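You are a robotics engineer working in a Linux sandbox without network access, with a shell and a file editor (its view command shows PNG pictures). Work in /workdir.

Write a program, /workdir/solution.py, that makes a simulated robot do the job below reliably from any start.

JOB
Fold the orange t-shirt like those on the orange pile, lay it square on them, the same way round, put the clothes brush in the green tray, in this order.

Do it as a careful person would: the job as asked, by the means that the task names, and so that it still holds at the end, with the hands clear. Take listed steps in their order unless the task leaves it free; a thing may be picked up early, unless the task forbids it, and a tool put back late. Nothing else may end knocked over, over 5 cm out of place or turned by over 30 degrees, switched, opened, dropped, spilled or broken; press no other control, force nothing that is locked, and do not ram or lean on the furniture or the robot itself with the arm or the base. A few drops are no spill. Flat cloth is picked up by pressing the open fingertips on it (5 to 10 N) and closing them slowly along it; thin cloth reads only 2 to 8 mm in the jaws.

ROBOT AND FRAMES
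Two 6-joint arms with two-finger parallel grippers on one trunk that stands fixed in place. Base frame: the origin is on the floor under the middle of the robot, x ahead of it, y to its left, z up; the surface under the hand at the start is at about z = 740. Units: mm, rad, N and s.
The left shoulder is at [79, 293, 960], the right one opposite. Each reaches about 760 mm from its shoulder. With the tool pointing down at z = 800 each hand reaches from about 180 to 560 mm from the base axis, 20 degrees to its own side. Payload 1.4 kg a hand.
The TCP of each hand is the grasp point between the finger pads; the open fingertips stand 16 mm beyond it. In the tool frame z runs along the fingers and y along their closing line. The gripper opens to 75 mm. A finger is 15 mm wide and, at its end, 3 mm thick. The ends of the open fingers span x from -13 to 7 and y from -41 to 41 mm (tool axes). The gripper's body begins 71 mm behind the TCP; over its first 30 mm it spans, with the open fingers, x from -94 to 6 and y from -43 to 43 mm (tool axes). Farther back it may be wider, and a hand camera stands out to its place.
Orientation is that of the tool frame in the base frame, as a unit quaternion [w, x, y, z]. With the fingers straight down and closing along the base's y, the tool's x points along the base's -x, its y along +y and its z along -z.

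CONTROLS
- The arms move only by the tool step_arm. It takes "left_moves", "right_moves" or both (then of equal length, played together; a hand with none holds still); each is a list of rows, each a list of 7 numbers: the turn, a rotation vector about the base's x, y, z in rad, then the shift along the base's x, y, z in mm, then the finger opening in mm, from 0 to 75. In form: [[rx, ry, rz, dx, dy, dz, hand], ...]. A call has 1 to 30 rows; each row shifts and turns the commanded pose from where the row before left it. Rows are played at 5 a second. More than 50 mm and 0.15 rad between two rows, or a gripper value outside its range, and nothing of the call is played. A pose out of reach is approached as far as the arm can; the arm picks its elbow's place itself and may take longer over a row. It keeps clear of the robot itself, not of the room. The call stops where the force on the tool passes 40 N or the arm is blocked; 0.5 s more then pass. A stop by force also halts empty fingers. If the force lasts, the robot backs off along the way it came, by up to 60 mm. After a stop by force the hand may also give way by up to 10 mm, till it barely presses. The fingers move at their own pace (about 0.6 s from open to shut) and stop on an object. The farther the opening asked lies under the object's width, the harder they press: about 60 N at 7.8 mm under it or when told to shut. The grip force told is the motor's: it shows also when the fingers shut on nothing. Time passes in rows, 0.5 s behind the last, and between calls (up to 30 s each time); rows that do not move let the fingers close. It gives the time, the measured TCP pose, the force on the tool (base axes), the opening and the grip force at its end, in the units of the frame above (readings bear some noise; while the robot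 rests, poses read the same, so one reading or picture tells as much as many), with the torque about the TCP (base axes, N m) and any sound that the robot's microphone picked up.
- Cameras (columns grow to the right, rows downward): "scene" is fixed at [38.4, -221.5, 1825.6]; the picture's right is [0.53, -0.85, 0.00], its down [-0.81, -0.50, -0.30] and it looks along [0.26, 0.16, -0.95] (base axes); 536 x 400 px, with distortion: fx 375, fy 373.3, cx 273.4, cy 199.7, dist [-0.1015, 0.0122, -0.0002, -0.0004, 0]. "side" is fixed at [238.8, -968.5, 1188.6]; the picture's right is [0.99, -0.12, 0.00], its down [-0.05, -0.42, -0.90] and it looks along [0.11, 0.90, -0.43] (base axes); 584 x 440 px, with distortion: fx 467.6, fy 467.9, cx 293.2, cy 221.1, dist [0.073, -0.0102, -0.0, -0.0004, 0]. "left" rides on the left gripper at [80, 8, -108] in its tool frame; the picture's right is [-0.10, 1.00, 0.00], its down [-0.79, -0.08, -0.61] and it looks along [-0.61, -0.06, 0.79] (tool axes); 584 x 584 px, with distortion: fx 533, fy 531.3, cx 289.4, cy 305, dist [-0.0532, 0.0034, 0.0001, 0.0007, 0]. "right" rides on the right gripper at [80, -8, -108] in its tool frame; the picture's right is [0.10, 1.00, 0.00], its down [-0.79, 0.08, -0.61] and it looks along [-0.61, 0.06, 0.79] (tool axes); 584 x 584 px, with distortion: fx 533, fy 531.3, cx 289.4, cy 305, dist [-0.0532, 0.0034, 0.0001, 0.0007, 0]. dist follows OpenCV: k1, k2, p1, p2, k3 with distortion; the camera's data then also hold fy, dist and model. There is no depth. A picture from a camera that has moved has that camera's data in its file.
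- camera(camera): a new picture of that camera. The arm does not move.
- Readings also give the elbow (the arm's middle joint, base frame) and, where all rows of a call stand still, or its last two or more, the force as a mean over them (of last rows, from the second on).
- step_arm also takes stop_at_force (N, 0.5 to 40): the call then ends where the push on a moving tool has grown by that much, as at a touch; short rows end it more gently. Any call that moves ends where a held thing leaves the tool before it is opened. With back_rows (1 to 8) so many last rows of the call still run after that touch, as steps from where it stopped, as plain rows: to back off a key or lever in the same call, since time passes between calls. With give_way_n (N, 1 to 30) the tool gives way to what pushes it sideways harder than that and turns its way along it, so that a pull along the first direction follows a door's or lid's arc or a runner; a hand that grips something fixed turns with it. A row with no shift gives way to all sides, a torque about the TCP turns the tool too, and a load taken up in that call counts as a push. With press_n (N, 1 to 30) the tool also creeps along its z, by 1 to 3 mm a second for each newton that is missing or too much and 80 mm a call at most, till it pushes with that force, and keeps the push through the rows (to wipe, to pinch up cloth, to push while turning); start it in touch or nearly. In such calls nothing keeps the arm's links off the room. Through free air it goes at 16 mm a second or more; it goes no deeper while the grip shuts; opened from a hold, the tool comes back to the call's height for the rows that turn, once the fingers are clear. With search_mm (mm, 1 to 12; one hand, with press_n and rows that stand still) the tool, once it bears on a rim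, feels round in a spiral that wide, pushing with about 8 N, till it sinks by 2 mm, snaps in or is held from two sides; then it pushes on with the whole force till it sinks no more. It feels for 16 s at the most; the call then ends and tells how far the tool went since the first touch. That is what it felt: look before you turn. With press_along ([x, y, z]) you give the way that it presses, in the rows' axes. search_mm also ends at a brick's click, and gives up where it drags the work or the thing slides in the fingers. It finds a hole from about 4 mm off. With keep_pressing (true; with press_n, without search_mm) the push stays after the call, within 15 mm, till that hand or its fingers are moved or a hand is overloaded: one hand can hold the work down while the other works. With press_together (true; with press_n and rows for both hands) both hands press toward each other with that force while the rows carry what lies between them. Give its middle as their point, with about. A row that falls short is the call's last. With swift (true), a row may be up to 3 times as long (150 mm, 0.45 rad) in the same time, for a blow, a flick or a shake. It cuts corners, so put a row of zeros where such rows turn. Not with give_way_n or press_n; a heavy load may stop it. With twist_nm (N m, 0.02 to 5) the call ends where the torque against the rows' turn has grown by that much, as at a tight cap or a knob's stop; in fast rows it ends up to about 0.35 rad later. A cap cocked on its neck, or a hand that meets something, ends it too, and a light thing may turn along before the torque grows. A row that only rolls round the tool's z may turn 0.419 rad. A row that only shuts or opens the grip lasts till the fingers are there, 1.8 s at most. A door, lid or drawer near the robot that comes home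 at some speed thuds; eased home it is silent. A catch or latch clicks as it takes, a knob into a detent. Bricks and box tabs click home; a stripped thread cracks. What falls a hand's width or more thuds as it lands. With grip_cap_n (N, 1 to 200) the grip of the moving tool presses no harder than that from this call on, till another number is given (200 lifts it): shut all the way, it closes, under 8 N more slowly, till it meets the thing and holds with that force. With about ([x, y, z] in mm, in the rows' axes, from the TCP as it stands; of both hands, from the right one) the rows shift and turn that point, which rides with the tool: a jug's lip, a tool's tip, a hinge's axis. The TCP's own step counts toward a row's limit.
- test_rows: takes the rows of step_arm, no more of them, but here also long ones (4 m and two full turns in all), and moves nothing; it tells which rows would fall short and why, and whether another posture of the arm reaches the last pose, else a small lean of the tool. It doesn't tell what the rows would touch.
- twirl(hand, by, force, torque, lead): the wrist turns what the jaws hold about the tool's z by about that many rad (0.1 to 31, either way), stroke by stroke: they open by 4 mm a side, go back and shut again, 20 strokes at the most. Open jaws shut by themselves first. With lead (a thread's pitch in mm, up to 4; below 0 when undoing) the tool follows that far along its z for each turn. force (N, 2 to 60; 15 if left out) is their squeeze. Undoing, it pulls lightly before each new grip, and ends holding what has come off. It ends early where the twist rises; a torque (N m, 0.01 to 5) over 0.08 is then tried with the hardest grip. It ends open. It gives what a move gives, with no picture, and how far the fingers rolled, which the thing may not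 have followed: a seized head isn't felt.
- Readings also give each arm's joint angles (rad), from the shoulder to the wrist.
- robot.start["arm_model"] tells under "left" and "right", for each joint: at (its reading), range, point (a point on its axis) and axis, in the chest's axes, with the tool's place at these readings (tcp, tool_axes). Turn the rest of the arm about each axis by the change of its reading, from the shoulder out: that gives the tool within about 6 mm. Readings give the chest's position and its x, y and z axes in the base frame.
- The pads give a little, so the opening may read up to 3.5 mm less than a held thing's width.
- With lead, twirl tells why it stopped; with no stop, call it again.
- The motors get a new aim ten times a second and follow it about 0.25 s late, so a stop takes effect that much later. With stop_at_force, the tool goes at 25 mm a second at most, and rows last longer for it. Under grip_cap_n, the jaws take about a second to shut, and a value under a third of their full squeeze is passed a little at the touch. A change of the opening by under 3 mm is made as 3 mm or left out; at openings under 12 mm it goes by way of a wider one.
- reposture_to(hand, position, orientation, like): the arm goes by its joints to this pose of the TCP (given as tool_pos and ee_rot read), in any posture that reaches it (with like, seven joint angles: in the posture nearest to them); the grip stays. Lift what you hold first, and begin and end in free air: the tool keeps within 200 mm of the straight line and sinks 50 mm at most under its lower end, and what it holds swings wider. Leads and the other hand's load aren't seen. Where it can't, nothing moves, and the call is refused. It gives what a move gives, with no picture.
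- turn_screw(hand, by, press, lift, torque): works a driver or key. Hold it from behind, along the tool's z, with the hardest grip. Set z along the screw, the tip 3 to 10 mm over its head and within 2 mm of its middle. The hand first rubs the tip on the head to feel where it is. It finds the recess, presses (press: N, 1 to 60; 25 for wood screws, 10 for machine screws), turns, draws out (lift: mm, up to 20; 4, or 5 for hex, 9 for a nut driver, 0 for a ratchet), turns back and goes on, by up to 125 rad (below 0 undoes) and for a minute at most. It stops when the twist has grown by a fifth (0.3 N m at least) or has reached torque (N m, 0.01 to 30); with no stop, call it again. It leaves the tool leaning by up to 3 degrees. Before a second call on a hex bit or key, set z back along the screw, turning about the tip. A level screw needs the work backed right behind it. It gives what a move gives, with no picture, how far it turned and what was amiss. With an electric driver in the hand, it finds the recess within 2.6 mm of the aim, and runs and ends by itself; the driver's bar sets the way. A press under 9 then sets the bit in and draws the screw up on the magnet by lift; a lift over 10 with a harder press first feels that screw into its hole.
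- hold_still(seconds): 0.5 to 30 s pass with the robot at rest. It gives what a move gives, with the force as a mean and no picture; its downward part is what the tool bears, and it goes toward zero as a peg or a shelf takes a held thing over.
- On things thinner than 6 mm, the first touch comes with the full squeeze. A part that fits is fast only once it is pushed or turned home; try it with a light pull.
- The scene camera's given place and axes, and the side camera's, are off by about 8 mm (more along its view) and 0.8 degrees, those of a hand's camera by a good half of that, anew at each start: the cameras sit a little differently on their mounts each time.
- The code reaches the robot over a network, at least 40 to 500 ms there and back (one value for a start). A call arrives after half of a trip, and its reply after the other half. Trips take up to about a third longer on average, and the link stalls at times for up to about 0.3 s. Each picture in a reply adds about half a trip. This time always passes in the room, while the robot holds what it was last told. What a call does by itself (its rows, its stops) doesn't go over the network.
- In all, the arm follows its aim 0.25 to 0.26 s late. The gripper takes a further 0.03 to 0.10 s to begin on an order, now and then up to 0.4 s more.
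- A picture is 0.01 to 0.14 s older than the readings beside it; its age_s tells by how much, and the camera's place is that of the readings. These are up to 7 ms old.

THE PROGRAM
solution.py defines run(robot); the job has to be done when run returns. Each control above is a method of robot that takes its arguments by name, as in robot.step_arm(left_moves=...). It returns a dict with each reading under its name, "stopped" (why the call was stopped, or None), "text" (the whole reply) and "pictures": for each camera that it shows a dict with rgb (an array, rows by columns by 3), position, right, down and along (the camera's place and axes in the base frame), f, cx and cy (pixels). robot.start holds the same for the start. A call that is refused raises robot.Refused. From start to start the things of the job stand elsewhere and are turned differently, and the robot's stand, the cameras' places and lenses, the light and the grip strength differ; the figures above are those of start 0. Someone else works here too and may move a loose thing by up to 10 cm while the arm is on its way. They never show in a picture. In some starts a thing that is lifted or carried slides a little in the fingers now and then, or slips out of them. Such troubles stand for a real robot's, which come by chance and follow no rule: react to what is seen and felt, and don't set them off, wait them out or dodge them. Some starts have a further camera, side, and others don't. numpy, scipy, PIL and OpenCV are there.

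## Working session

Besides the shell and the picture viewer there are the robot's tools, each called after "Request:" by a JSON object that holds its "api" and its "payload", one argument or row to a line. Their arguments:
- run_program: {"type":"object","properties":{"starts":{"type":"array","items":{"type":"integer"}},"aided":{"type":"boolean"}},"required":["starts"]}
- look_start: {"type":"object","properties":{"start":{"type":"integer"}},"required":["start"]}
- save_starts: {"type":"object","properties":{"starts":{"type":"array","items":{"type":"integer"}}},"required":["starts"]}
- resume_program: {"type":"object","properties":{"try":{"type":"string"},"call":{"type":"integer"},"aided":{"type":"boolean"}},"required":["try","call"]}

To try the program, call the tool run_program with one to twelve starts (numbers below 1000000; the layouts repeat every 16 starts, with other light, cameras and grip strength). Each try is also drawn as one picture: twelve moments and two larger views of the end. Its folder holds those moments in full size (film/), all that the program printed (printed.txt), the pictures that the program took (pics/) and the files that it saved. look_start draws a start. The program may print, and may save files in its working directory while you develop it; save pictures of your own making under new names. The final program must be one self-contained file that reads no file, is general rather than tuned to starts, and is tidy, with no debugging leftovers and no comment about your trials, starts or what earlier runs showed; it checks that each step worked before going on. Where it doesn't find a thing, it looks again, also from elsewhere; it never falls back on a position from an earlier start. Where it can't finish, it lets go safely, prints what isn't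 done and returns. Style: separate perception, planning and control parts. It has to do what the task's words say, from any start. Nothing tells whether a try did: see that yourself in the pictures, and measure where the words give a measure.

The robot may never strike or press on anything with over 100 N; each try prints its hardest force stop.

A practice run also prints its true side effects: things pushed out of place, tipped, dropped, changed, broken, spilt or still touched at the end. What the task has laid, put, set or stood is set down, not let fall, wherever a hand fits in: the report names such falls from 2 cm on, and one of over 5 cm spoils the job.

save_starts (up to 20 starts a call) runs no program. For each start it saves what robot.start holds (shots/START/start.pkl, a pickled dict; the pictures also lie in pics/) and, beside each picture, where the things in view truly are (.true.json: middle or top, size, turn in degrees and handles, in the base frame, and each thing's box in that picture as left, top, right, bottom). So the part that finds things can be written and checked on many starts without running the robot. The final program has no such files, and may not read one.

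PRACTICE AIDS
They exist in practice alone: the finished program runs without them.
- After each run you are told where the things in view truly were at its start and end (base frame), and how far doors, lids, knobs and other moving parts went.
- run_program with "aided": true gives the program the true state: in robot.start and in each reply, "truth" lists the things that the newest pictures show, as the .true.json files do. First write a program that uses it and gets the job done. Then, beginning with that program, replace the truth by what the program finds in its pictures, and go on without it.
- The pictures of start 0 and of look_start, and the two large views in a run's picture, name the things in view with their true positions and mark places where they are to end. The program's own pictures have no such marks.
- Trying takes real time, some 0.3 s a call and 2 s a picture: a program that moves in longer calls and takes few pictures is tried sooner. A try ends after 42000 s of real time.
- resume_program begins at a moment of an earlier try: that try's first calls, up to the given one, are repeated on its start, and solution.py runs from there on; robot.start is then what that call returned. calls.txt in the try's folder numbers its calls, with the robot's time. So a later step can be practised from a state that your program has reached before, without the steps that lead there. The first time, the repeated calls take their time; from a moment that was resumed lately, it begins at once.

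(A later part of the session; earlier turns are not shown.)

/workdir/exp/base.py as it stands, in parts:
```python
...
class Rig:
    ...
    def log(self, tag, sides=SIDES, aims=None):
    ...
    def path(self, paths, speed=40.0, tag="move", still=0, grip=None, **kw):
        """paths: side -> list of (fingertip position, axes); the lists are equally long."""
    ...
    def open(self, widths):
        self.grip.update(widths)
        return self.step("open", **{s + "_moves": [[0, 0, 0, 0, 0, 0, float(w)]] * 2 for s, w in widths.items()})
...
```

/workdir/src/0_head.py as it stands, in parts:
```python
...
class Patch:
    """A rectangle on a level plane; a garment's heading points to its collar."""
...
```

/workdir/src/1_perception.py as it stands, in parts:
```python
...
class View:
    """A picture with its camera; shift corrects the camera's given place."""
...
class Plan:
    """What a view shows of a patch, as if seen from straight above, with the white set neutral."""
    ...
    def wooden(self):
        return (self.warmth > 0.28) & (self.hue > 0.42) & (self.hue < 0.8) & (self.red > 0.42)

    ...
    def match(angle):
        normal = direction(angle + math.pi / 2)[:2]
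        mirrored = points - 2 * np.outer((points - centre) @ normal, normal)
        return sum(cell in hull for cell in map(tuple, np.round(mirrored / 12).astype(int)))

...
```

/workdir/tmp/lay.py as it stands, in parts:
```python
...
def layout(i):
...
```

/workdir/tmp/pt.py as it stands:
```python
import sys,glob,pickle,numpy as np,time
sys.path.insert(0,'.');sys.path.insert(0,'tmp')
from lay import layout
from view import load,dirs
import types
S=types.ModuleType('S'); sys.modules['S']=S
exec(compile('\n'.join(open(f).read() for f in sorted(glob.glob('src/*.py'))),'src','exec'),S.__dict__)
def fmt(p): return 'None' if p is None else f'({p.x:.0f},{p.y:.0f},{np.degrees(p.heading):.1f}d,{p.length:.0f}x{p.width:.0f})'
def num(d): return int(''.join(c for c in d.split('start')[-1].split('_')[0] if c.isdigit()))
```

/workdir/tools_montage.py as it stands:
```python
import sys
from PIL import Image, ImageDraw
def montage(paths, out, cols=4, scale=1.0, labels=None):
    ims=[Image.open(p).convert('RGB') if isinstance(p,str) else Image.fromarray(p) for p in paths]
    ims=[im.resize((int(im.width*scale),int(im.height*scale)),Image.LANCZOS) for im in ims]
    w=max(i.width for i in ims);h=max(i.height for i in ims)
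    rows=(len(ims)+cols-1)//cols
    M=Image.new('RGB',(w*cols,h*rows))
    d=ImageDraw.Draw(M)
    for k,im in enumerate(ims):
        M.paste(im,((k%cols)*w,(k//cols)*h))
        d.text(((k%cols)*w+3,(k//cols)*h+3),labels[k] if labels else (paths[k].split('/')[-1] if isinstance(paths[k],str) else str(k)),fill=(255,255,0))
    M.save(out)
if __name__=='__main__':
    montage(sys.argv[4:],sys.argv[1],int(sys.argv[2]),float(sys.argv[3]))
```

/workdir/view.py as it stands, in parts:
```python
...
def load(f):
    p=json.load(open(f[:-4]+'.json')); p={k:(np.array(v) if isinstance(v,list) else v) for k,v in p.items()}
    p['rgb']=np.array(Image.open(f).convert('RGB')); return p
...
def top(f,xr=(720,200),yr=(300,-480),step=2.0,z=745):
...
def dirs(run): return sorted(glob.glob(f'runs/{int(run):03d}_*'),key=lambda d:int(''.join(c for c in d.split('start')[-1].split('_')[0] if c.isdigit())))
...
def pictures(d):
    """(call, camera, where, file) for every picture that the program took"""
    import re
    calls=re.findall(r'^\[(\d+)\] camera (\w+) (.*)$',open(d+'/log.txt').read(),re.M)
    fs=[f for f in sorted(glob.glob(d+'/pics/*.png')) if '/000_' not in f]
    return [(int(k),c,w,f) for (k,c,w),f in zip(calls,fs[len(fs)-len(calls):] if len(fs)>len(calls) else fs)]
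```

```bash
cd /workdir; python3 an.py 022 | grep -v "o1.0" | cut -c1-260
```

```text
== 33 calr z776 1,17 
   -88d 390x212 hem -173,121,-194,-20 cuff 110,-10,142,147 neck 176,-90 z758 o0.72 
   -97d 387x299 hem -196,153,-196,10 cuff 103,67,111,227 neck 181,-3 z758 o0.72 P 2.3/4.2 z742/742 P 3.2 z741 
   -99d 384x152 hem -197,26,-196,-26 cuff 98,44,107,-47 neck 178,-2 z767 o0.48 
   -23d 387x155 hem -192,31,-193,-25 cuff 108,45,110,-46 neck 185,-4 z765 o0.49 | pile e=-6,-5 2d 190x168 z773 P 8.4/6.3 z746/744 
   collar [-1.5 -3. ] true 85,-1 o0.24 overhang 16 STOP(carry_brush) NOTE(heard: thud) 
   END c -6,-4 neck 86,-3 hem 98,31,79,-81 zh 790,791,788,794 top 816 o0.27 corners 75,89 -85,77 -94,-69 81,-84
== 34 calr z776 -15,-23 
   -87d 385x198 hem -170,110,-193,-16 cuff 111,-8,143,143 neck 176,-95 z766 o0.68 
   -96d 381x300 hem -190,150,-193,22 cuff 106,76,114,229 neck 183,-1 z766 o0.68 P 3.8/5.1 z742/742 
   -95d 382x146 hem -190,43,-191,-8 cuff 99,27,123,-56 neck 183,-2 z771 o0.47 
   -24d 378x147 hem -192,45,-190,-12 cuff 99,28,119,-56 neck 181,-7 z765 o0.47 | pile e=-3,-6 1d 187x165 z773 P 7.0/7.4 z741/750 
   collar [ -6.  -13.5] true 81,-12 o0.22 
   collar [ -6. -15.] true 82,-14 o0.23 
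   collar [ -6. -12.] true 84,-11 o0.24 overhang 8 
   END c -5,-0 neck 84,-10 hem 98,49,95,-45 zh 785,788,801,802 top 818 o0.26 corners 86,90 -77,79 -88,-63 79,-87
== 35 calr z777 -9,-1 
   -88d 394x205 hem -157,120,-185,-24 cuff 122,15,157,140 neck 188,-96 z773 o0.68 
   -99d 386x302 hem -184,155,-184,8 cuff 110,103,122,232 neck 195,6 z773 o0.68 P 3.6/3.6 z735/750 
   -98d 389x152 hem -182,17,-183,-8 cuff 111,69,128,-49 neck 194,0 z767 o0.48 
   -26d 378x167 hem -187,75,-180,-45 cuff 108,58,104,-62 neck 176,-24 z780 o0.49 | pile e=-5,0 1d 181x171 z774 P 4.3/6.1 z741/752 STOP(pinch) P 51.5 z752 STOP(haul) 
   END c 60,281 neck 195,184 hem -70,451,-124,344 zh 742,741,741,749 top 780 o0.49 corners -55,465 -150,284 174,142 239,246
== 36 calr z776 14,-5 
   -87d 390x202 hem -178,110,-193,-13 cuff 114,21,133,146 neck 176,-90 z760 o0.69 
   -96d 390x299 hem -203,147,-198,22 cuff 100,103,100,230 neck 179,4 z760 o0.69 P 4.2/3.9 z745/740 
   -95d 386x148 hem -199,13,-195,-15 cuff 100,24,114,-56 neck 180,2 z766 o0.48 
   -15d 388x149 hem -195,17,-193,-11 cuff 105,31,116,-50 neck 184,4 z764 o0.48 | pile e=-6,-8 -1d 186x170 z772 P 7.3/7.0 z749/744 
   collar [ -3. -27.] true 87,-25 o0.22 NOTE(right hand out of reach, approached as ) 
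   collar [ -3. -21.] true 90,-21 o0.24 NOTE(right hand out of reach, approached as ) 
   collar [ -6.  -16.5] true 89,-16 o0.24 overhang 22 
   END c 7,2 neck 96,-22 hem 116,84,87,-34 zh 769,789,790,786 top 818 o0.27 corners -72,69 -93,-60 70,-103 112,94
== 37 calr z775 4,-6 
   -87d 383x207 hem -169,117,-192,-28 cuff 111,-7,148,144 neck 178,-93 z760 o0.7 
   -96d 379x298 hem -189,151,-189,4 cuff 106,72,119,227 neck 186,-3 z760 o0.7 P 3.1/5.0 z741/740 
   -95d 382x158 hem -187,41,-191,-23 cuff 104,38,125,-41 neck 185,-8 z772 o0.49 
   -27d 376x176 hem -176,90,-189,-43 cuff 105,40,121,-39 neck 183,-8 z773 o0.53 | pile e=-5,-6 0d 184x164 z772 P 6.8/7.4 z740/744 
   collar [ -1.5 -25.5] true 82,-13 o0.25 
   collar [ -7.5 -27. ] true 76,-13 o0.25 
   collar [ -3.  -19.5] true 83,-10 o0.26 overhang 28 
   END c -14,3 neck 84,-8 hem 65,88,79,-19 zh 787,787,789,789 top 822 o0.29 corners 43,110 -107,60 -90,-88 80,-92
== 38 calr z774 -22,1 
   -83d 392x216 hem -174,123,-197,-39 cuff 100,13,140,154 neck 175,-82 z764 o0.72 
   -92d 386x300 hem -197,153,-195,-10 cuff 91,87,108,233 neck 180,6 z764 o0.72 P 4.5/0.0 z738/738 P 3.0 z738 
   -92d 386x156 hem -202,37,-191,-34 cuff 88,62,89,-35 neck 179,14 z775 o0.47 
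   -26d 378x164 hem -192,57,-179,-42 cuff 94,63,88,-34 neck 182,9 z774 o0.48 | pile e=-4,-6 0d 190x168 z771 P 7.0/6.0 z742/735 
   collar [-3.  0.] true 82,10 o0.25 overhang 21 
   END c -13,-8 neck 82,8 hem 74,44,65,-44 zh 788,784,788,805 top 820 o0.27 corners -95,67 -91,-83 71,-103 75,79
== 39 calr z775 8,11 
   -86d 395x211 hem -160,119,-196,-25 cuff 108,-4,152,140 neck 176,-98 z764 o0.69 
   -96d 387x303 hem -187,151,-198,3 cuff 98,77,116,227 neck 181,-3 z764 o0.69 P 3.0/3.2 z737/743 
   -96d 388x150 hem -190,19,-192,-12 cuff 98,47,115,-45 neck 184,-2 z769 o0.48 
   -27d 381x161 hem -192,65,-189,-34 cuff 96,44,100,-48 neck 175,-14 z778 o0.48 | pile e=-3,-9 2d 190x170 z772 P 5.0/6.2 z745/737 P 4.1 z745 P 3.2 z744 P 3.5 z744 
   END c 87,327 neck 220,221 hem -39,493,-92,410 zh 742,741,741,745 top 778 o0.48 corners -17,513 -122,357 173,171 264,288
== 41 calr z778 -14,-5 
   -84d 378x196 hem -171,117,-189,-24 cuff 112,2,145,143 neck 174,-91 z771 o0.67 
   -93d 373x292 hem -191,153,-187,11 cuff 106,83,117,228 neck 182,1 z771 o0.67 P 3.2/3.2 z740/743 
   -93d 376x156 hem -194,37,-190,-18 cuff 100,52,121,-41 neck 182,1 z768 o0.49 
   -23d 375x161 hem -189,41,-185,-22 cuff 106,50,124,-42 neck 187,-1 z767 o0.51 | pile e=-5,-6 0d 184x161 z775 P 8.4/7.6 z744/744 
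   collar [ 0.  -7.5] true 88,-9 o0.24 overhang 19 
   END c -7,-5 neck 89,-9 hem 77,42,80,-39 zh 786,786,788,801 top 816 o0.27 corners 73,86 -95,68 -87,-84 84,-89
== 42 calr z775 8,-7 
   -87d 384x211 hem -164,126,-190,-33 cuff 112,-3,153,146 neck 180,-90 z763 o0.72 
   -97d 377x294 hem -190,154,-188,-8 cuff 104,74,118,228 neck 185,-0 z763 o0.72 P 4.6/4.8 z740/740 
   -96d 378x150 hem -190,33,-192,-25 cuff 103,49,117,-41 neck 183,-3 z769 o0.48 
   -25d 382x154 hem -186,36,-187,-33 cuff 113,43,121,-46 neck 188,-10 z767 o0.5 | pile e=-8,-4 1d 185x163 z772 P 7.4/7.2 z744/749 
   collar [ -1.5 -10.5] true 81,-3 o0.24 
   collar [-4.5 -9. ] true 82,-4 o0.24 
   collar [-4.5 -7.5] true 82,-3 o0.24 overhang 16 
   END c -12,3 neck 82,-3 hem 71,40,78,-34 zh 787,787,792,796 top 815 o0.27 corners -92,74 -102,-68 79,-79 62,100
== 44 calr z775 0,0 
   -86d 388x203 hem -177,112,-188,-13 cuff 120,-2,139,148 neck 177,-88 z762 o0.69 
   -94d 388x299 hem -198,151,-191,25 cuff 112,79,110,229 neck 180,1 z762 o0.69 P 4.0/4.1 z741/741 
   -94d 385x146 hem -200,32,-188,-7 cuff 114,66,105,-50 neck 181,3 z764 o0.47 
   -27d 386x151 hem -197,37,-188,-11 cuff 119,71,109,-45 neck 186,5 z763 o0.5 | pile e=-5,-6 0d 187x166 z772 STOP(pinch) P 7.9/7.4 z746/745 
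   collar [  4.5 -13.5] true 91,-13 o0.24 
   collar [ -4.5 -12. ] true 82,-10 o0.24 
   collar [ -4.5 -18. ] true 83,-17 o0.25 overhang 20 
   END c -12,-3 neck 82,-10 hem 90,74,70,-30 zh 790,788,787,798 top 816 o0.27 corners -82,73 -103,-69 69,-91 83,95
== 46 calr z776 -11,-9 
   -86d 396x213 hem -175,119,-192,-32 cuff 111,-3,141,151 neck 176,-86 z764 o0.72 
   -94d 388x301 hem -195,153,-191,1 cuff 105,73,112,229 neck 181,-0 z764 o0.72 P 4.5/3.8 z741/743 
   -94d 390x152 hem -201,28,-193,-19 cuff 98,52,101,-40 neck 178,2 z765 o0.48 
   -24d 387x153 hem -198,34,-190,-10 cuff 106,53,105,-36 neck 183,5 z763 o0.49 | pile e=-7,-8 -0d 184x171 z773 STOP(pinch) P 7.9/6.2 z745/742 
   collar [ 0. -3.] true 82,-4 o0.24 overhang 13 
   END c -7,-7 neck 82,-3 hem 90,8,82,-57 zh 788,789,792,800 top 814 o0.26 corners 83,70 -81,76 -97,-70 76,-94
== 47 calr z776 -10,-7 
   -91d 391x213 hem -169,119,-193,-37 cuff 92,-11,148,146 neck 179,-91 z763 o0.71 
   -100d 384x300 hem -193,152,-192,-7 cuff 86,65,116,229 neck 185,-1 z763 o0.71 P 5.1/5.1 z743/741 
   -99d 388x152 hem -193,30,-194,-26 cuff 82,39,114,-57 neck 184,-7 z766 o0.48 
   -27d 385x159 hem -190,44,-194,-32 cuff 84,39,114,-55 neck 183,-6 z766 o0.5 | pile e=-2,-7 1d 187x166 z773 STOP(pinch) P 7.0/7.0 z748/751 
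   collar [ -1.5 -28.5] true 92,-26 o0.24 
   collar [ -1.5 -24. ] true 91,-24 o0.24 
   collar [ -7.5 -25.5] true 86,-24 o0.25 overhang 30 
   END c -3,2 neck 92,-21 hem 97,91,95,-19 zh 777,793,791,801 top 817 o0.28 corners -80,68 -90,-70 80,-84 84,109
```

```bash
cd /workdir && S=190 N=3 K=2 LAST=1 python3 v3.py 022
```

```text
(no output)
```

View /workdir/tmp/a.png

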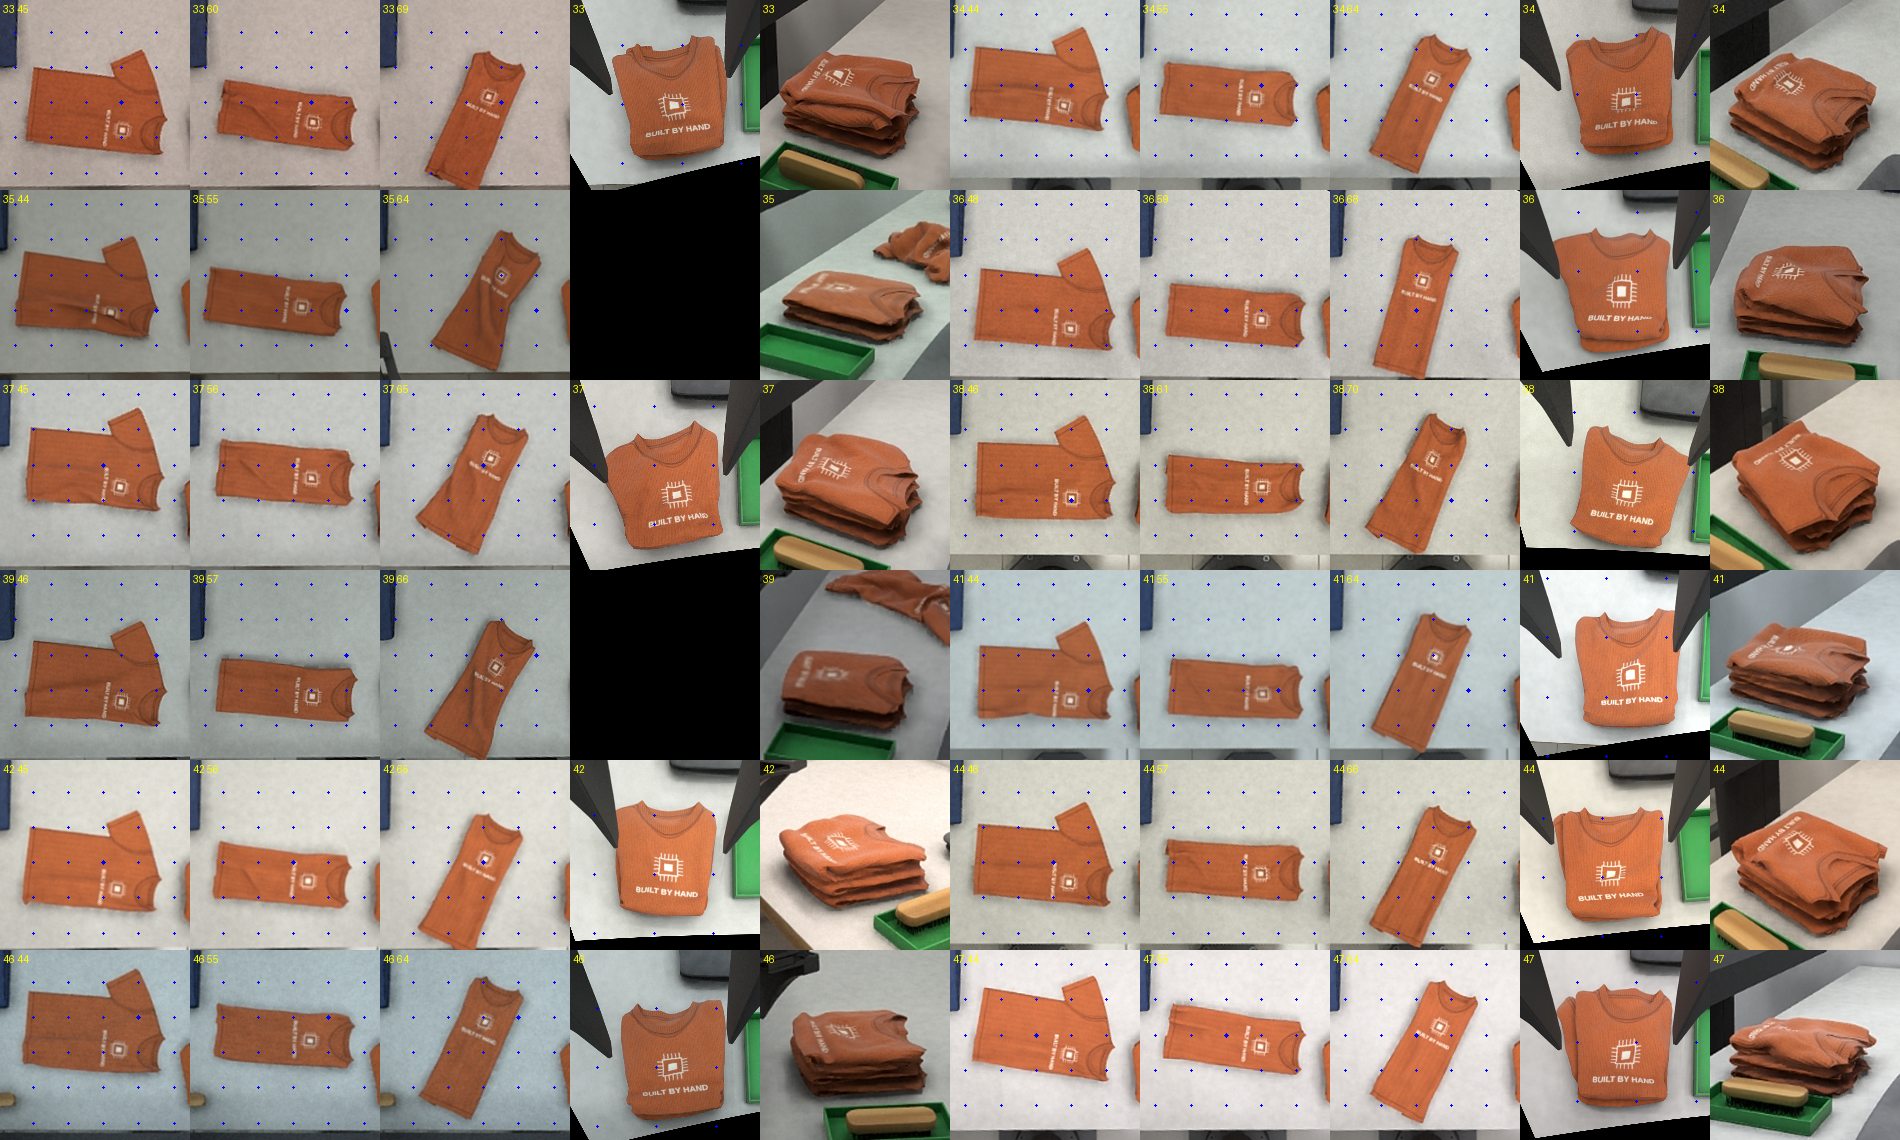

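```bash
cd /workdir && cat > tmp/sl.py <<'EOF'
"""sl.py RUNS: what the strip slide did"""
import sys,re,ast,numpy as np
sys.path.insert(0,'.');sys.path.insert(0,'tmp')
from view import *
from tools_montage import montage
def I(a): return ','.join(f'{x:.0f}' for x in np.ravel(a))
def hands(l): 
    return {m[0]:(np.array(m[1].split(),float),np.array(m[2].split(),float),np.array(m[3].split(),float)) for m in re.findall(r'\| ([lr])\d+ \[([-\d ]+)\] \[([-\d ]+)\] F=\[([-\d ]+)\]',l)}
for run in sys.argv[1:]:
  for d in dirs(run):
    L=open(d+'/log.txt').read().split('\n'); t=None; F=[]
    for i,l in enumerate(L):
        if l.startswith('{'): t=ast.literal_eval(l)
        m=re.match(r'   > find shirt \((.*?)\)',l)
        if m: F.append((i,list(map(float,re.findall(r'-?[\d.]+',m[1]))),t))
    S=[f for f in F if f[1][5]<200 and f[2]['lies_open']<0.6]
    if len(S)<2: continue
    a,b=S[0],S[1]
    seg=[l for l in L[a[0]:b[0]] if re.match(r'\[\d+\] (grip<press<slide|slide<slide)',l)]
    p0=hands([l for l in seg if 'press' in l][-1]); p1=hands(seg[-1])
    def loc(f,p):
        x,y,z,h=f[1][:4]; u=np.array([np.cos(np.radians(h)),np.sin(np.radians(h))]); return (np.array(p)[...,:2]-[x,y])@np.array([u,[-u[1],u[0]]]).T
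    print(run,d.split('start')[-1].rjust(2),f'w {a[1][5]:.0f}>{b[1][5]:.0f} z{a[2]["top_z"]:.0f}>{b[2]["top_z"]:.0f} hem',I(loc(a,a[2]['own_corners'])[:2,1]),'>',I(loc(b,b[2]['own_corners'])[:2,1]),
      '| L',I(loc(a,p0['l'][0])),'>',I(loc(b,p1['l'][0])),'att',I(p0['l'][1]-[a[1][3],0,0]),'>',I(p1['l'][1]-[b[1][3],0,0]),'z',I([p0['l'][0][2],p1['l'][0][2]]),'| R',I(loc(a,p0['r'][0])),'>',I(loc(b,p1['r'][0])),
      'd',I([np.linalg.norm((p['l'][0]-p['r'][0])[:2]) for p in (p0,p1)]))
EOF
python3 tmp/sl.py 019 022; python3 - <<'EOF'
import sys; sys.path.insert(0,'.'); sys.path.insert(0,'tmp')
from view import *
from tools_montage import montage
from lay import layout
ims=[];lab=[]
for n in (35,37,39,38):
    d=f'runs/022_start{n}'; sc=layout(n%16)['orange shop t-shirt']['centre']
    k,f=[(k,f) for k,c,w,f in pictures(d) if c=='scene' and 'find_garment' in w][-1]
    ims.append(top(f,(sc[0]+200,sc[0]-260),(sc[1]+150,sc[1]-230),1.2)); lab.append(f'{n} {k}')
montage(ims,'tmp/a.png',4,1,lab)
EOF
```

```text
019  1 w 148>148 z769>766 hem 22,-13 > 25,-6 | L -137,-1 > -141,-9 att -0,10,0 > 1,10,1 z 746,747 | R 91,-0 > 96,7 d 228,238
019  2 w 145>145 z768>766 hem 17,-6 > 19,-1 | L -132,3 > -134,-8 att 0,10,0 > 3,10,1 z 745,746 | R 86,-3 > 87,11 d 219,222
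019  3 w 182>192 z764>769 hem 14,-78 > 38,-100 | L -149,4 > -145,-26 att -0,10,0 > 8,10,1 z 740,740 | R 101,-4 > 93,2 d 250,240
019  4 w 148>151 z768>766 hem 17,-17 > 25,-13 | L -135,-2 > -148,-15 att 0,10,0 > 4,10,1 z 748,750 | R 88,2 > 93,16 d 224,243
019  5 w 156>165 z769>767 hem 30,-27 > 39,-36 | L -143,-2 > -139,-3 att -0,10,0 > 3,12,2 z 744,742 | R 97,-1 > 94,4 d 239,233
019  6 w 148>155 z768>767 hem 27,-10 > 46,-18 | L -149,-0 > -142,-9 att -0,10,0 > 5,10,1 z 742,744 | R 102,-1 > 102,1 d 251,244
019  7 w 155>163 z765>766 hem 31,-30 > 42,-44 | L -151,-3 > -155,-17 att 0,10,0 > 6,6,1 z 742,743 | R 102,1 > 92,-5 d 254,247
019  8 w 152>165 z771>768 hem 44,-20 > 114,-38 | L -141,3 > -148,-25 att 0,10,0 > 7,-11,-4 z 745,745 | R 93,-1 > 90,4 d 234,240
019 11 w 158>163 z765>764 hem 27,-41 > 37,-42 | L -139,0 > -141,-11 att -0,10,0 > 1,10,1 z 746,747 | R 93,-1 > 97,3 d 232,239
019 13 w 150>161 z767>766 hem 27,-19 > 54,-21 | L -147,-3 > -148,-8 att -0,10,0 > 5,2,0 z 744,743 | R 102,1 > 99,3 d 249,248
019 14 w 148>150 z768>766 hem 20,-11 > 26,-8 | L -142,-3 > -146,-11 att -0,10,0 > 3,-10,-1 z 745,744 | R 95,1 > 95,3 d 237,242
019 15 w 166>175 z768>767 hem 42,-42 > 59,-49 | L -133,0 > -142,-23 att 0,10,0 > 6,8,0 z 746,747 | R 86,-1 > 89,11 d 219,234
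022 33 w 152>155 z767>765 hem 26,-26 > 31,-25 | L -137,15 > -137,3 att -0,10,0 > 2,11,1 z 747,746 | R 92,-3 > 96,4 d 229,233
022 34 w 146>147 z771>765 hem 43,-8 > 45,-12 | L -133,17 > -134,4 att 0,10,0 > 4,8,2 z 746,747 | R 87,-4 > 87,10 d 221,220
022 35 w 152>167 z767>780 hem 17,-8 > 75,-45 | L -143,16 > -147,-18 att 0,10,0 > 5,11,2 z 742,742 | R 94,-3 > 83,-8 d 238,230
022 36 w 148>149 z766>764 hem 13,-15 > 17,-11 | L -136,12 > -147,-3 att 0,10,0 > 4,10,1 z 748,750 | R 89,0 > 93,15 d 225,241
022 37 w 158>176 z772>773 hem 41,-23 > 90,-43 | L -141,13 > -142,2 att -0,10,0 > 6,12,1 z 744,741 | R 96,-2 > 90,6 d 237,233
022 38 w 156>164 z775>774 hem 37,-34 > 57,-42 | L -153,17 > -146,7 att 0,10,0 > 4,11,1 z 742,744 | R 105,-2 > 99,-4 d 259,246
022 39 w 150>161 z769>778 hem 19,-12 > 65,-34 | L -150,11 > -156,-10 att -0,10,-1 > 5,-6,0 z 742,746 | R 104,-1 > 92,-5 d 254,248
022 41 w 156>161 z768>767 hem 37,-18 > 41,-22 | L -142,14 > -137,7 att -0,10,0 > 2,11,2 z 744,745 | R 96,-2 > 98,0 d 239,234
022 42 w 150>154 z769>767 hem 33,-25 > 36,-33 | L -135,15 > -137,0 att -0,10,0 > 4,11,1 z 744,745 | R 88,-0 > 93,7 d 224,230
022 44 w 146>151 z764>763 hem 32,-7 > 37,-11 | L -135,11 > -142,-6 att -0,10,0 > 6,11,1 z 747,747 | R 90,2 > 95,13 d 225,238
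022 46 w 152>153 z765>763 hem 28,-19 > 34,-10 | L -143,13 > -145,6 att -1,10,0 > 3,-8,-1 z 746,744 | R 97,1 > 98,4 d 241,243
022 47 w 152>159 z766>766 hem 30,-26 > 44,-32 | L -137,15 > -144,-6 att -0,10,-1 > 6,11,1 z 746,748 | R 89,-2 > 91,10 d 227,236
```

View /workdir/tmp/a.png

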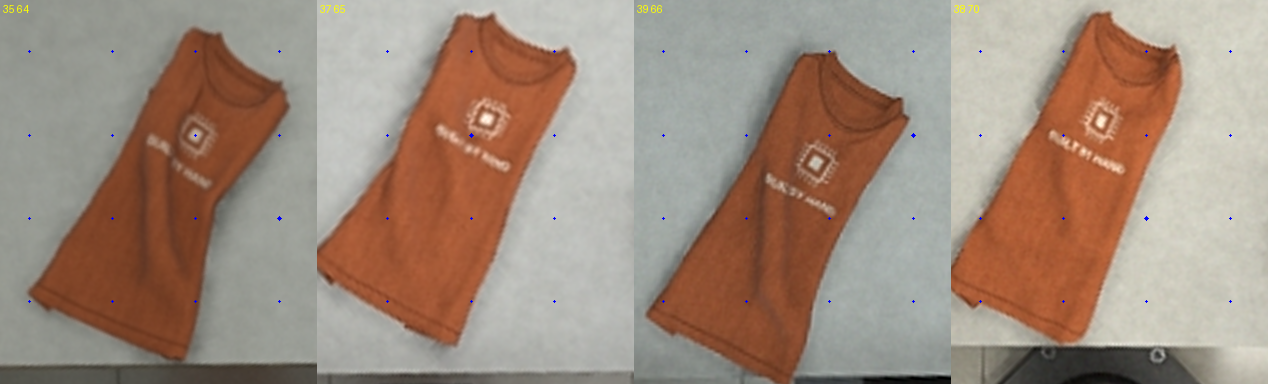

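```bash
cd /workdir && for n in 39 38 35 36 34; do echo == $n; awk '/find shirt \(.*x1[0-9][0-9]\)/{c++} c==1' runs/022_start$n/log.txt | grep "slide" | grep -v camera | sed 's/<stack_sh[a-z]*//; s/cpu=[0-9.]*//' | cut -c1-190; done; grep -A12 "pinch<take<lay" runs/022_start35/log.txt | grep -v "^{" | cut -c1-250 | head -16
```

```text
== 39
[58] travel<approach<slide t=182.0  | l28 [442 333 773] [-95  10   0] F=[-1  0  1] w=75.0 | r28 [403  78 774] [ 5 10  0] F=[-6 -6  1] w=0.0
[60] slide<slide t=184.0  | l1 [441 330 747] [-96  10  -1] F=[-4  0  2] w=75.0 | r1 [405  80 749] [ 5 10  0] F=[-1 -2  1] w=0.0
[61] grip<press<slide<slide t=186.4  | l7 [441 331 742] [-96  10  -1] F=[-3  0  6] w=75.0 | r7 [404  80 746] [ 5 10  0] F=[1 1 6] w=0.0
[62] grip<press<slide<slide t=188.0  | l3 [441 331 742] [-96  10  -1] F=[-3  0  5] w=75.0 | r3 [404  80 746] [ 5 10  0] F=[0 2 6] w=0.0
[63] slide<slide t=194.0  | l25 [281 225 746] [-22  -6   0] F=[-1  3  7] w=74.8 | r25 [503 115 744] [81 29 -6] F=[1 1 7] w=0.0
[64] rise<slide<slide t=195.7  | l3 [281 223 813] [-21  -5  -1] F=[ 0  0 -2] w=75.0 | r3 [502 114 805] [81 32 -6] F=[-3 -2 -1] w=0.0
[65] travel<find_garment<slide t=200.9  | l21 [263 333 959] [10  5  0] F=[-1 -1 -2] w=75.0 | r21 [ 263 -337  963] [-10   5   0] F=[-2  0 -1] w=0.0
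== 38
[62] travel<approach<slide t=159.2  | l22 [534 222 774] [-92  10   0] F=[-1  0  2] w=74.5 | r22 [508 -29 771] [-7 11  0] F=[-7 -4  1] w=0.0
[64] slide<slide t=160.7  | l1 [536 223 748] [-92  10   0] F=[2 0 0] w=74.5 | r1 [507 -33 748] [-7 10  0] F=[-5 -2  1] w=0.0
[65] grip<press<slide<slide t=162.9  | l7 [536 224 743] [-92  10   0] F=[0 0 7] w=74.2 | r7 [507 -33 743] [-7 10  0] F=[-1  0  5] w=0.0
[66] grip<press<slide<slide t=164.2  | l3 [536 224 742] [-92  10   0] F=[ 0 -1  7] w=74.2 | r3 [507 -33 743] [-7 10  0] F=[1 1 7] w=0.0
[67] slide<slide t=168.5  | l18 [395 148 744] [-21  11   1] F=[4 2 7] w=74.0 | r18 [612  33 740] [65 38 -8] F=[-9 -4  5] w=0.0
[68] rise<slide<slide t=169.9  | l3 [390 146 809] [-21  10   0] F=[-1  2 -3] w=74.5 | r3 [607  31 800] [65 39 -8] F=[ 7  4 -2] w=0.0
[69] travel<find_garment<slide t=174.8  | l21 [262 335 961] [10  5  0] F=[2 1 0] w=74.5 | r21 [ 262 -336  964] [-10   5   0] F=[1 0 0] w=0.0
== 35
[56] travel<approach<slide t=150.7  | l28 [554 345 773] [-97  10   0] F=[-7  0 -1] w=74.9 | r28 [501 111 772] [-1 29  7] F=[-8 -8  1] w=0.0
[58] slide<slide t=152.0  | l1 [554 345 750] [-97  10   0] F=[-8 -1  1] w=74.9 | r1 [503 111 756] [-1 29  7] F=[-8 -7 10] w=0.0
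[59] grip<press<slide<slide t=154.4  | l7 [553 345 742] [-97  10   0] F=[ 1 -1  6] w=74.9 | r7 [503 112 757] [-1 29  7] F=[3 5 9] w=0.0
[60] grip<press<slide<slide t=155.7  | l3 [553 345 742] [-97  10   0] F=[ 1 -1  7] w=74.9 | r3 [503 112 757] [-1 29  7] F=[-6 -6  4] w=0.0
[61] slide<slide t=161.7  | l26 [390 178 742] [-21  11   2] F=[2 3 7] w=74.9 | r26 [601  87 758] [ 74  44 -13] F=[2 1 7] w=0.0
[62] rise<slide<slide t=163.0  | l3 [385 177 809] [-21  10   1] F=[ 1  1 -2] w=74.9 | r3 [599  82 817] [ 75  43 -13] F=[-3 -1 -2] w=0.0
[63] travel<find_garment<slide t=168.0  | l21 [263 336 958] [11  5  0] F=[ 0 -1 -2] w=74.9 | r21 [ 262 -336  962] [-10   5   0] F=[-1  1 -2] w=0.0
== 36
[60] travel<approach<slide t=148.1  | l22 [525  98 776] [-95  10   0] F=[2 0 1] w=75.0 | r22 [ 493 -121  775] [-20  10   0] F=[-3 -2  1] w=0.0
[62] slide<slide t=149.3  | l1 [526 100 749] [-95  10   0] F=[ 2 -3  5] w=75.0 | r1 [ 495 -121  748] [-20  10   0] F=[-1  0  2] w=0.0
[63] grip<press<slide<slide t=151.3  | l7 [526 101 748] [-95  10   0] F=[-1  0  6] w=75.0 | r7 [ 494 -122  745] [-20   9   0] F=[0 0 5] w=0.0
[64] grip<press<slide<slide t=152.6  | l3 [526 101 748] [-95  10   0] F=[ 0 -1  8] w=75.0 | r3 [ 494 -122  745] [-20   9   0] F=[0 0 6] w=0.0
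[65] slide<slide t=157.2  | l20 [383  31 750] [-11  10   1] F=[-2  6  6] w=74.8 | r20 [620 -14 749] [64 35 -7] F=[-4 -2  6] w=0.0
[66] rise<slide<slide t=158.8  | l3 [383  31 814] [-11  10   1] F=[ 0  0 -2] w=75.0 | r3 [621 -11 815] [64 37 -8] F=[-9 -4  0] w=0.0
[67] travel<find_garment<slide t=163.6  | l21 [262 334 961] [11  5  0] F=[ 0  0 -2] w=75.0 | r21 [ 262 -338  960] [-10   5   0] F=[2 0 2] w=0.0
== 34
[68] hang<pinch<take<lay_on_pile<inspect<stack_sh t=176.9 cpu=0.1 | l1 [559 174 753] [-115   21    1] F=[5 2 2] w=74.9 | r1 [501  82 755] [64 33  1] F=[ 3 -1  8] w=74.9
[69] pinch<take<lay_on_pile<inspect<stack_shirt t=187.1 cpu=0.0 | l19 [547 185 741] [-113   19   -2] F=[ 4  5 16] w=4.3 | r19 [515  96 752] [66 37 -1] F=[-7 -9 17] w=6.1
[70] grip<smooth_out<take<lay_on_pile<inspect<sta t=189.4 cpu=0.0 | l6 [578 177 745] [-112   19    4] F=[9 1 8] w=74.2
[71] hang<unload<smooth_out<take<lay_on_pile<insp t=190.5 cpu=0.0 | l2 [558 178 763] [-115   20    1] F=[10 -1 -2] w=74.9
[72] hang<pinch<take<lay_on_pile<inspect<stack_sh t=191.4 cpu=0.0 | l1 [556 174 759] [-115   21    1] F=[-6  5  8] w=74.9
[73] pinch<take<lay_on_pile<inspect<stack_shirt t=193.4 cpu=0.0 STOP=stopped in row 6 (left hand): the held thing left the tool; the commanded pose is now the  | l19 [566 169 758] [-114   23    4] F=[1 2 3] w=54.7
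[74] pinch<take<lay_on_pile<inspect<stack_shirt t=197.5 cpu=0.0 | l13 [563 167 752] [-114   24    4] F=[ 4  5 18] w=51.5
[75] hang<unload<lay_on_pile<inspect<stack_shirt t=198.9 cpu=0.3 | l2 [559 165 765] [-114   25    3] F=[-5  3  3] w=51.5 | r2 [511  93 770] [66 36 -1] F=[ 3  1 -6] w=6.1
[76] haul<lay_on_pile<inspect<stack_shirt t=201.6 cpu=0.0 STOP=stopped in row 8 (left hand): the held thing left the tool; the commanded pose is now the  | l11 [561 184 899] [-111   39   15] F=[ 0  0 -1] w=0.0 | r11 [507  86 909] [64 51 -1] F=[ 0 -1 
[77] lower<let_go t=208.6 cpu=0.0 | r20 [509  88 760] [65 48 -1] F=[-3 -3  6] w=5.0
[78] grip<let_go t=210.1 cpu=0.0 | l2 [561 184 899] [-111   39   15] F=[0 0 0] w=74.5 | r2 [510  90 760] [65 48 -1] F=[1 2 5] w=74.9
[79] hang<travel<let_go t=216.4 cpu=0.0 | l28 [264 336 960] [10  5  0] F=[1 0 1] w=74.5 | r28 [ 260 -341  953] [-11   3   0] F=[2 1 0] w=74.9
[80] camera side 
   brush [480.0, 567.0, 755.0] -38.0 0
```

```bash
cd /workdir && cat > tmp/ly.py <<'EOF'
"""ly.py RUNS: per lay: neck, hem, hands in the pile's frame"""
import sys,re,ast,numpy as np
sys.path.insert(0,'.');sys.path.insert(0,'tmp')
from view import *
from lay import layout
def I(a): return ','.join(f'{x:.0f}' for x in np.ravel(a))
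def hands(l): 
    return {m[0]:(np.array(m[1].split(),float),np.array(m[2].split(),float)) for m in re.findall(r'\| ([lr])\d+ \[([-\d ]+)\] \[([-\d ]+)\]',l)}
for run in sys.argv[1:]:
  for d in dirs(run):
    n=int(d.split('start')[-1]); pl=layout(n%16)['folded orange t-shirt']; pc=np.array(pl['centre'][:2]); th=np.radians(pl['yaw']+90); F=np.array([[np.cos(th),np.sin(th)],[-np.sin(th),np.cos(th)]])
    L=open(d+'/log.txt').read().split('\n'); t=None; H={}; out=''; cal={}
    for i,l in enumerate(L):
        if l.startswith('{'): t=ast.literal_eval(l)
        if ' t=' in l: H.update(hands(l))
        m=re.match(r'   > touch_print (\w)\w+ (.*)',l)
        if m: cal[m[1]]=np.array(list(map(float,re.findall(r'-?[\d.]+',m[2])[3:5])))
        m=re.match(r'   > find shirt \((.*?)\)',l)
        if m: strip=list(map(float,re.findall(r'-?[\d.]+',m[1]))); ts=t
        if re.match(r'\[\d+\] pinch<take<lay',l):
            c=np.array(ts['own_corners'])[:,:2]; u=np.array(ts['neck'][:2])-(c[0]+c[1])/2; e=(H['l'][0]-H['r'][0])[:2]; db=cal['r']-cal['l']
            pin=f"pinch: line-heading {np.degrees(np.arctan2(e[1],e[0]))-90-strip[3]:.0f} biased {np.degrees(np.arctan2(*(e+db)[::-1]))-90-strip[3]:.0f} d{np.linalg.norm(e):.0f}/{np.linalg.norm(e+db):.0f}"
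        if l.startswith('   > collar'):
            hem=(np.array(t['own_corners'])[:2,:2]-pc)@F.T; e=F@(H['l'][0]-H['r'][0])[:2]; eb=e+F@db
            out+=f"\n     neck {I(F@(np.array(t['neck'][:2])-pc))} hem {I(hem)} mid {hem[:,1].mean():.0f} | hands mid {I(F@((H['l'][0]+H['r'][0])[:2]/2-pc))} yaw {np.degrees(np.arctan2(-e[0],e[1])):.0f}/{np.degrees(np.arctan2(-eb[0],eb[1])):.0f} dz {H['l'][0][2]-H['r'][0][2]:.0f} att {I(H['l'][1]-[np.degrees(th)-90,0,0])} {I(H['r'][1]-[np.degrees(th)+90,0,0])}"
    if out: print(n,pin,out)
EOF
python3 tmp/ly.py 022
```

```text
33 pinch: line-heading -9 biased -3 d61/69 
     neck 85,-1 hem 98,31,78,-81 mid -25 | hands mid -73,-10 yaw 0/1 dz 9 att 2,44,19 -8,36,-2
34 pinch: line-heading -10 biased 0 d58/71 
     neck 81,-12 hem 96,48,91,-64 mid -8 | hands mid -66,-10 yaw -2/-1 dz 14 att 2,44,20 -7,35,-6
     neck 82,-14 hem 98,43,94,-56 mid -7 | hands mid -65,-10 yaw -2/-1 dz 11 att 2,44,19 -7,36,-7
     neck 84,-11 hem 101,48,94,-49 mid -1 | hands mid -65,-6 yaw -3/-1 dz 8 att 1,43,19 -6,36,-7
36 pinch: line-heading -1 biased -1 d61/77 
     neck 87,-25 hem 99,8,81,-44 mid -18 | hands mid -68,-7 yaw -0/-3 dz 18 att 0,50,34 -13,36,2
     neck 90,-21 hem 114,41,86,-38 mid 2 | hands mid -69,-6 yaw 1/-2 dz 15 att -1,50,33 -13,36,1
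     neck 89,-16 hem 104,63,83,-25 mid 19 | hands mid -72,-6 yaw 2/-2 dz 15 att 0,50,33 -13,35,2
37 pinch: line-heading 6 biased 7 d74/73 
     neck 82,-13 hem 69,68,82,-39 mid 15 | hands mid -72,-8 yaw 0/1 dz 11 att 0,43,19 -10,33,9
     neck 76,-13 hem 63,77,78,-29 mid 24 | hands mid -74,-6 yaw 1/2 dz 9 att 0,43,19 -10,34,9
     neck 83,-10 hem 67,88,80,-20 mid 34 | hands mid -71,-5 yaw 2/2 dz 6 att 0,43,18 -10,34,8
38 pinch: line-heading 11 biased 10 d93/76 
     neck 82,10 hem 73,44,63,-44 mid -0 | hands mid -72,-7 yaw -3/-2 dz 8 att 0,43,20 1,43,-19
41 pinch: line-heading 6 biased 6 d78/73 
     neck 88,-9 hem 76,42,79,-39 mid 1 | hands mid -71,-7 yaw -2/-1 dz 5 att 0,43,19 0,42,-18
42 pinch: line-heading -1 biased 2 d64/74 
     neck 81,-3 hem 70,29,75,-42 mid -6 | hands mid -72,-6 yaw 3/2 dz 10 att 1,43,20 -5,38,-10
     neck 82,-4 hem 72,35,75,-37 mid -1 | hands mid -74,-4 yaw 2/2 dz 10 att 1,43,20 -5,38,-10
     neck 82,-3 hem 71,40,77,-35 mid 3 | hands mid -74,-5 yaw 3/2 dz 10 att 1,43,20 -5,38,-10
44 pinch: line-heading 7 biased 5 d38/53 
     neck 91,-13 hem 98,46,76,-45 mid 0 | hands mid -68,-11 yaw 2/-2 dz 11 att 1,45,20 -8,36,-5
     neck 82,-10 hem 91,60,69,-36 mid 12 | hands mid -76,-8 yaw 2/-2 dz 11 att 1,44,20 -8,36,-5
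     neck 83,-17 hem 93,62,71,-37 mid 13 | hands mid -75,-9 yaw 2/-2 dz 9 att 1,44,20 -9,37,-5
46 pinch: line-heading 5 biased 2 d34/37 
     neck 82,-4 hem 89,7,81,-57 mid -25 | hands mid -74,-11 yaw -1/-2 dz 13 att 1,45,17 -6,38,-7
47 pinch: line-heading -15 biased -6 d51/64 
     neck 92,-26 hem 104,39,96,-41 mid -1 | hands mid -67,-11 yaw -0/-1 dz 14 att 2,45,21 -10,34,16
     neck 91,-24 hem 101,61,95,-23 mid 19 | hands mid -68,-10 yaw 2/1 dz 8 att 2,44,20 -9,34,16
     neck 86,-24 hem 92,89,90,-25 mid 32 | hands mid -73,-10 yaw 1/0 dz 7 att 2,44,19 -9,34,17
```

```bash
cd /workdir
grep -h "STOP" runs/022_start4[467]/log.txt | cut -c1-330; awk '/find brush/{c++} c>=1' runs/022_start33/log.txt | grep "find brush\|find tray\|   brush\|STOP\|NOTE\|grip<take_brush" | sed 's/cpu=[0-9.]*//' | uniq | cut -c1-200 | head -36; grep -h "find brush\|find tray" runs/022_start{34,36,37,38,41,42,44,46,47}/log.txt | awk 'NR%5==4||NR%5==0' | paste - - | head -9
```

```text
[37] pinch<take<fold_under<fold_sides<stack_shirt t=85.3 cpu=0.0 STOP=stopped in row 11 (left hand): the held thing left the tool; the commanded pose is now the | l14 [471 196 743] [-95  -2   2] F=[ 2 -3  4] w=4.9 | r14 [ 436 -134  743] [85 -1  0] F=[1 1 4] w=5.6
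[71] pinch<take<lay_on_pile<inspect<stack_shirt t=173.2 cpu=0.0 STOP=stopped in row 12 (left hand): the held thing left the tool; the commanded pose is now the | l19 [489  54 750] [-116   38    2] F=[2 0 3] w=22.9 | r19 [468   5 748] [64 41 -2] F=[-1 -1  2] w=22.9
[69] pinch<take<lay_on_pile<inspect<stack_shirt t=188.2 cpu=0.0 STOP=stopped in row 10 (left hand): the held thing left the tool; the commanded pose is now the | l19 [425 152 748] [-113   39    1] F=[2 1 5] w=35.8 | r19 [402 102 747] [67 42  0] F=[0 0 2] w=35.1
[69] pinch<take<lay_on_pile<inspect<stack_shirt t=175.7 cpu=0.0 STOP=stopped in row 15 (right hand): the held thing left the tool; the commanded pose is now th | l19 [485 -11 751] [-117   38    4] F=[0 2 4] w=9.4 | r19 [447 -55 754] [64 39 -1] F=[-4 -2  4] w=12.9
   > find brush (451,415,768 42.7d 119x39)
   brush [454.0, 418.0, 755.0] 132.0 0
[92] grip<take_brush<carry_brush<stow_brush t=245.0  | l4 [453 419 750] [40  0  0] F=[1 0 0] w=37.4
[93] carry_brush<stow_brush t=247.9  STOP=stopped in row 7 (left hand): the held thing left the tool; the commanded pose is now the  | l25 [443 368 866] [36  0  0] F=[0 0 0] w=0.0
      NOTE heard: thud
   brush [491.0, 371.0, 759.0] 132.0 79
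   > find brush (493,363,768 42.1d 116x21)
   brush [491.0, 371.0, 759.0] 132.0 79
[101] grip<take_brush<carry_brush<stow_brush t=261.1  | l4 [498 370 749] [42  0  0] F=[-5 -1  0] w=30.6
   brush [386.0, 7.0, 759.0] 91.0 79
   > find brush (386,-3,768 2.4d 116x17)
   brush [386.0, 7.0, 759.0] 91.0 79
   > find tray (452,-446,754 1.2d 172x91)
   brush [386.0, 7.0, 759.0] 91.0 79
[116] grip<take_brush<carry_brush<stow_brush t=290.6  | r4 [389   1 750] [3 0 0] F=[-4 -3  0] w=30.6
   brush [449.0, -441.0, 806.0] -158.0 91
   brush [450.0, -440.0, 763.0] 90.0 90
   > find brush (484,-568,768 -11.1d 144x30)
   brush [450.0, -440.0, 763.0] 90.0 90
   > find tray (452,-445,754 1.1d 173x91)
   brush [450.0, -440.0, 763.0] 90.0 90
[141] grip<take_brush<carry_brush<stow_brush t=337.8  | r4 [ 481 -563  748] [-11  10   0] F=[-3  2  0] w=0.0
[142] grip<take_brush<carry_brush<stow_brush t=339.8  | r2 [ 482 -563  749] [-11  10   0] F=[-4  3  1] w=74.9
   brush [450.0, -440.0, 763.0] 90.0 90
   > find brush (489,-571,768 -9.2d 135x26)
   brush [450.0, -440.0, 763.0] 90.0 90
   > find tray (452,-445,754 1.0d 172x91)
   brush [450.0, -440.0, 763.0] 90.0 90
[161] grip<take_brush<carry_brush<stow_brush t=374.7  | r4 [ 488 -568  749] [-9 10  0] F=[-5  3  0] w=0.0
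[162] grip<take_brush<carry_brush<stow_brush t=376.8  | r2 [ 490 -568  750] [-9 10  0] F=[-1  1  1] w=74.9
   brush [450.0, -440.0, 763.0] 90.0 90
   > find brush (487,-569,768 -9.8d 139x27)
   brush [450.0, -440.0, 763.0] 90.0 90
   > find tray (453,-445,754 0.0d 170x90)
   brush [450.0, -440.0, 763.0] 90.0 90
[181] grip<take_brush<carry_brush<stow_brush t=411.7  | r4 [ 488 -566  746] [-10  10   0] F=[-1  0  0] w=0.0
   > find brush (397,-429,768 -2.0d 114x37)	   > find tray (404,-440,754 0.0d 168x88)
   > find brush (496,-545,768 -2.8d 117x38)	   > find tray (498,-547,754 0.0d 168x86)
   > find brush (407,-492,768 0.0d 114x36)	   > find tray (402,-493,754 0.0d 168x90)
   > find brush (497,-466,768 4.1d 117x41)	   > find tray (503,-446,754 -0.9d 170x91)
   > find brush (499,-393,768 4.2d 115x41)	   > find tray (501,-391,754 0.0d 166x86)
   > find brush (456,-470,768 0.0d 112x36)	   > find tray (451,-483,754 0.0d 166x86)
   > find brush (456,-491,768 -3.0d 113x38)	   > find tray (451,-493,754 0.0d 170x90)
   > find brush (350,-413,768 0.0d 116x38)	   > find tray (350,-401,754 0.0d 172x86)
   > find brush (405,-528,768 0.0d 114x36)	   > find tray (404,-540,754 0.0d 168x88)
```

```bash
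cd /workdir && python3 - <<'EOF'
import sys; sys.path.insert(0,'.'); sys.path.insert(0,'tmp')
from pt import *
from view import *
from tools_montage import montage
import cv2
d='runs/022_start33'
P=pictures(d)
fs=[(k,f) for k,c,w,f in P if c=='scene' and 'find_brush' in w]
hs=[(k,f) for k,c,w,f in P if c=='right' and 'take_brush' in w]
ims=[];lab=[]
k,f=fs[3]
v=S.View(load(f)); pl=S.Plan(v,S.Patch(480,-420,0,500,500,768),1.25)
rgb=np.clip(np.stack([pl.red,pl.green,pl.blue],-1)*220,0,255).astype(np.uint8)
ims+=[rgb[::-1,::-1],(pl.wooden()[::-1,::-1,None]*np.array([255,255,255])).astype(np.uint8)]; lab+=[str(k),'wooden']
for k,f in hs[:2]: ims.append(cv2.resize(load(f)['rgb'],(401,401))); lab.append(str(k))
montage(ims,'tmp/a.png',4,1,lab)
EOF
```

```text
(no output)
```

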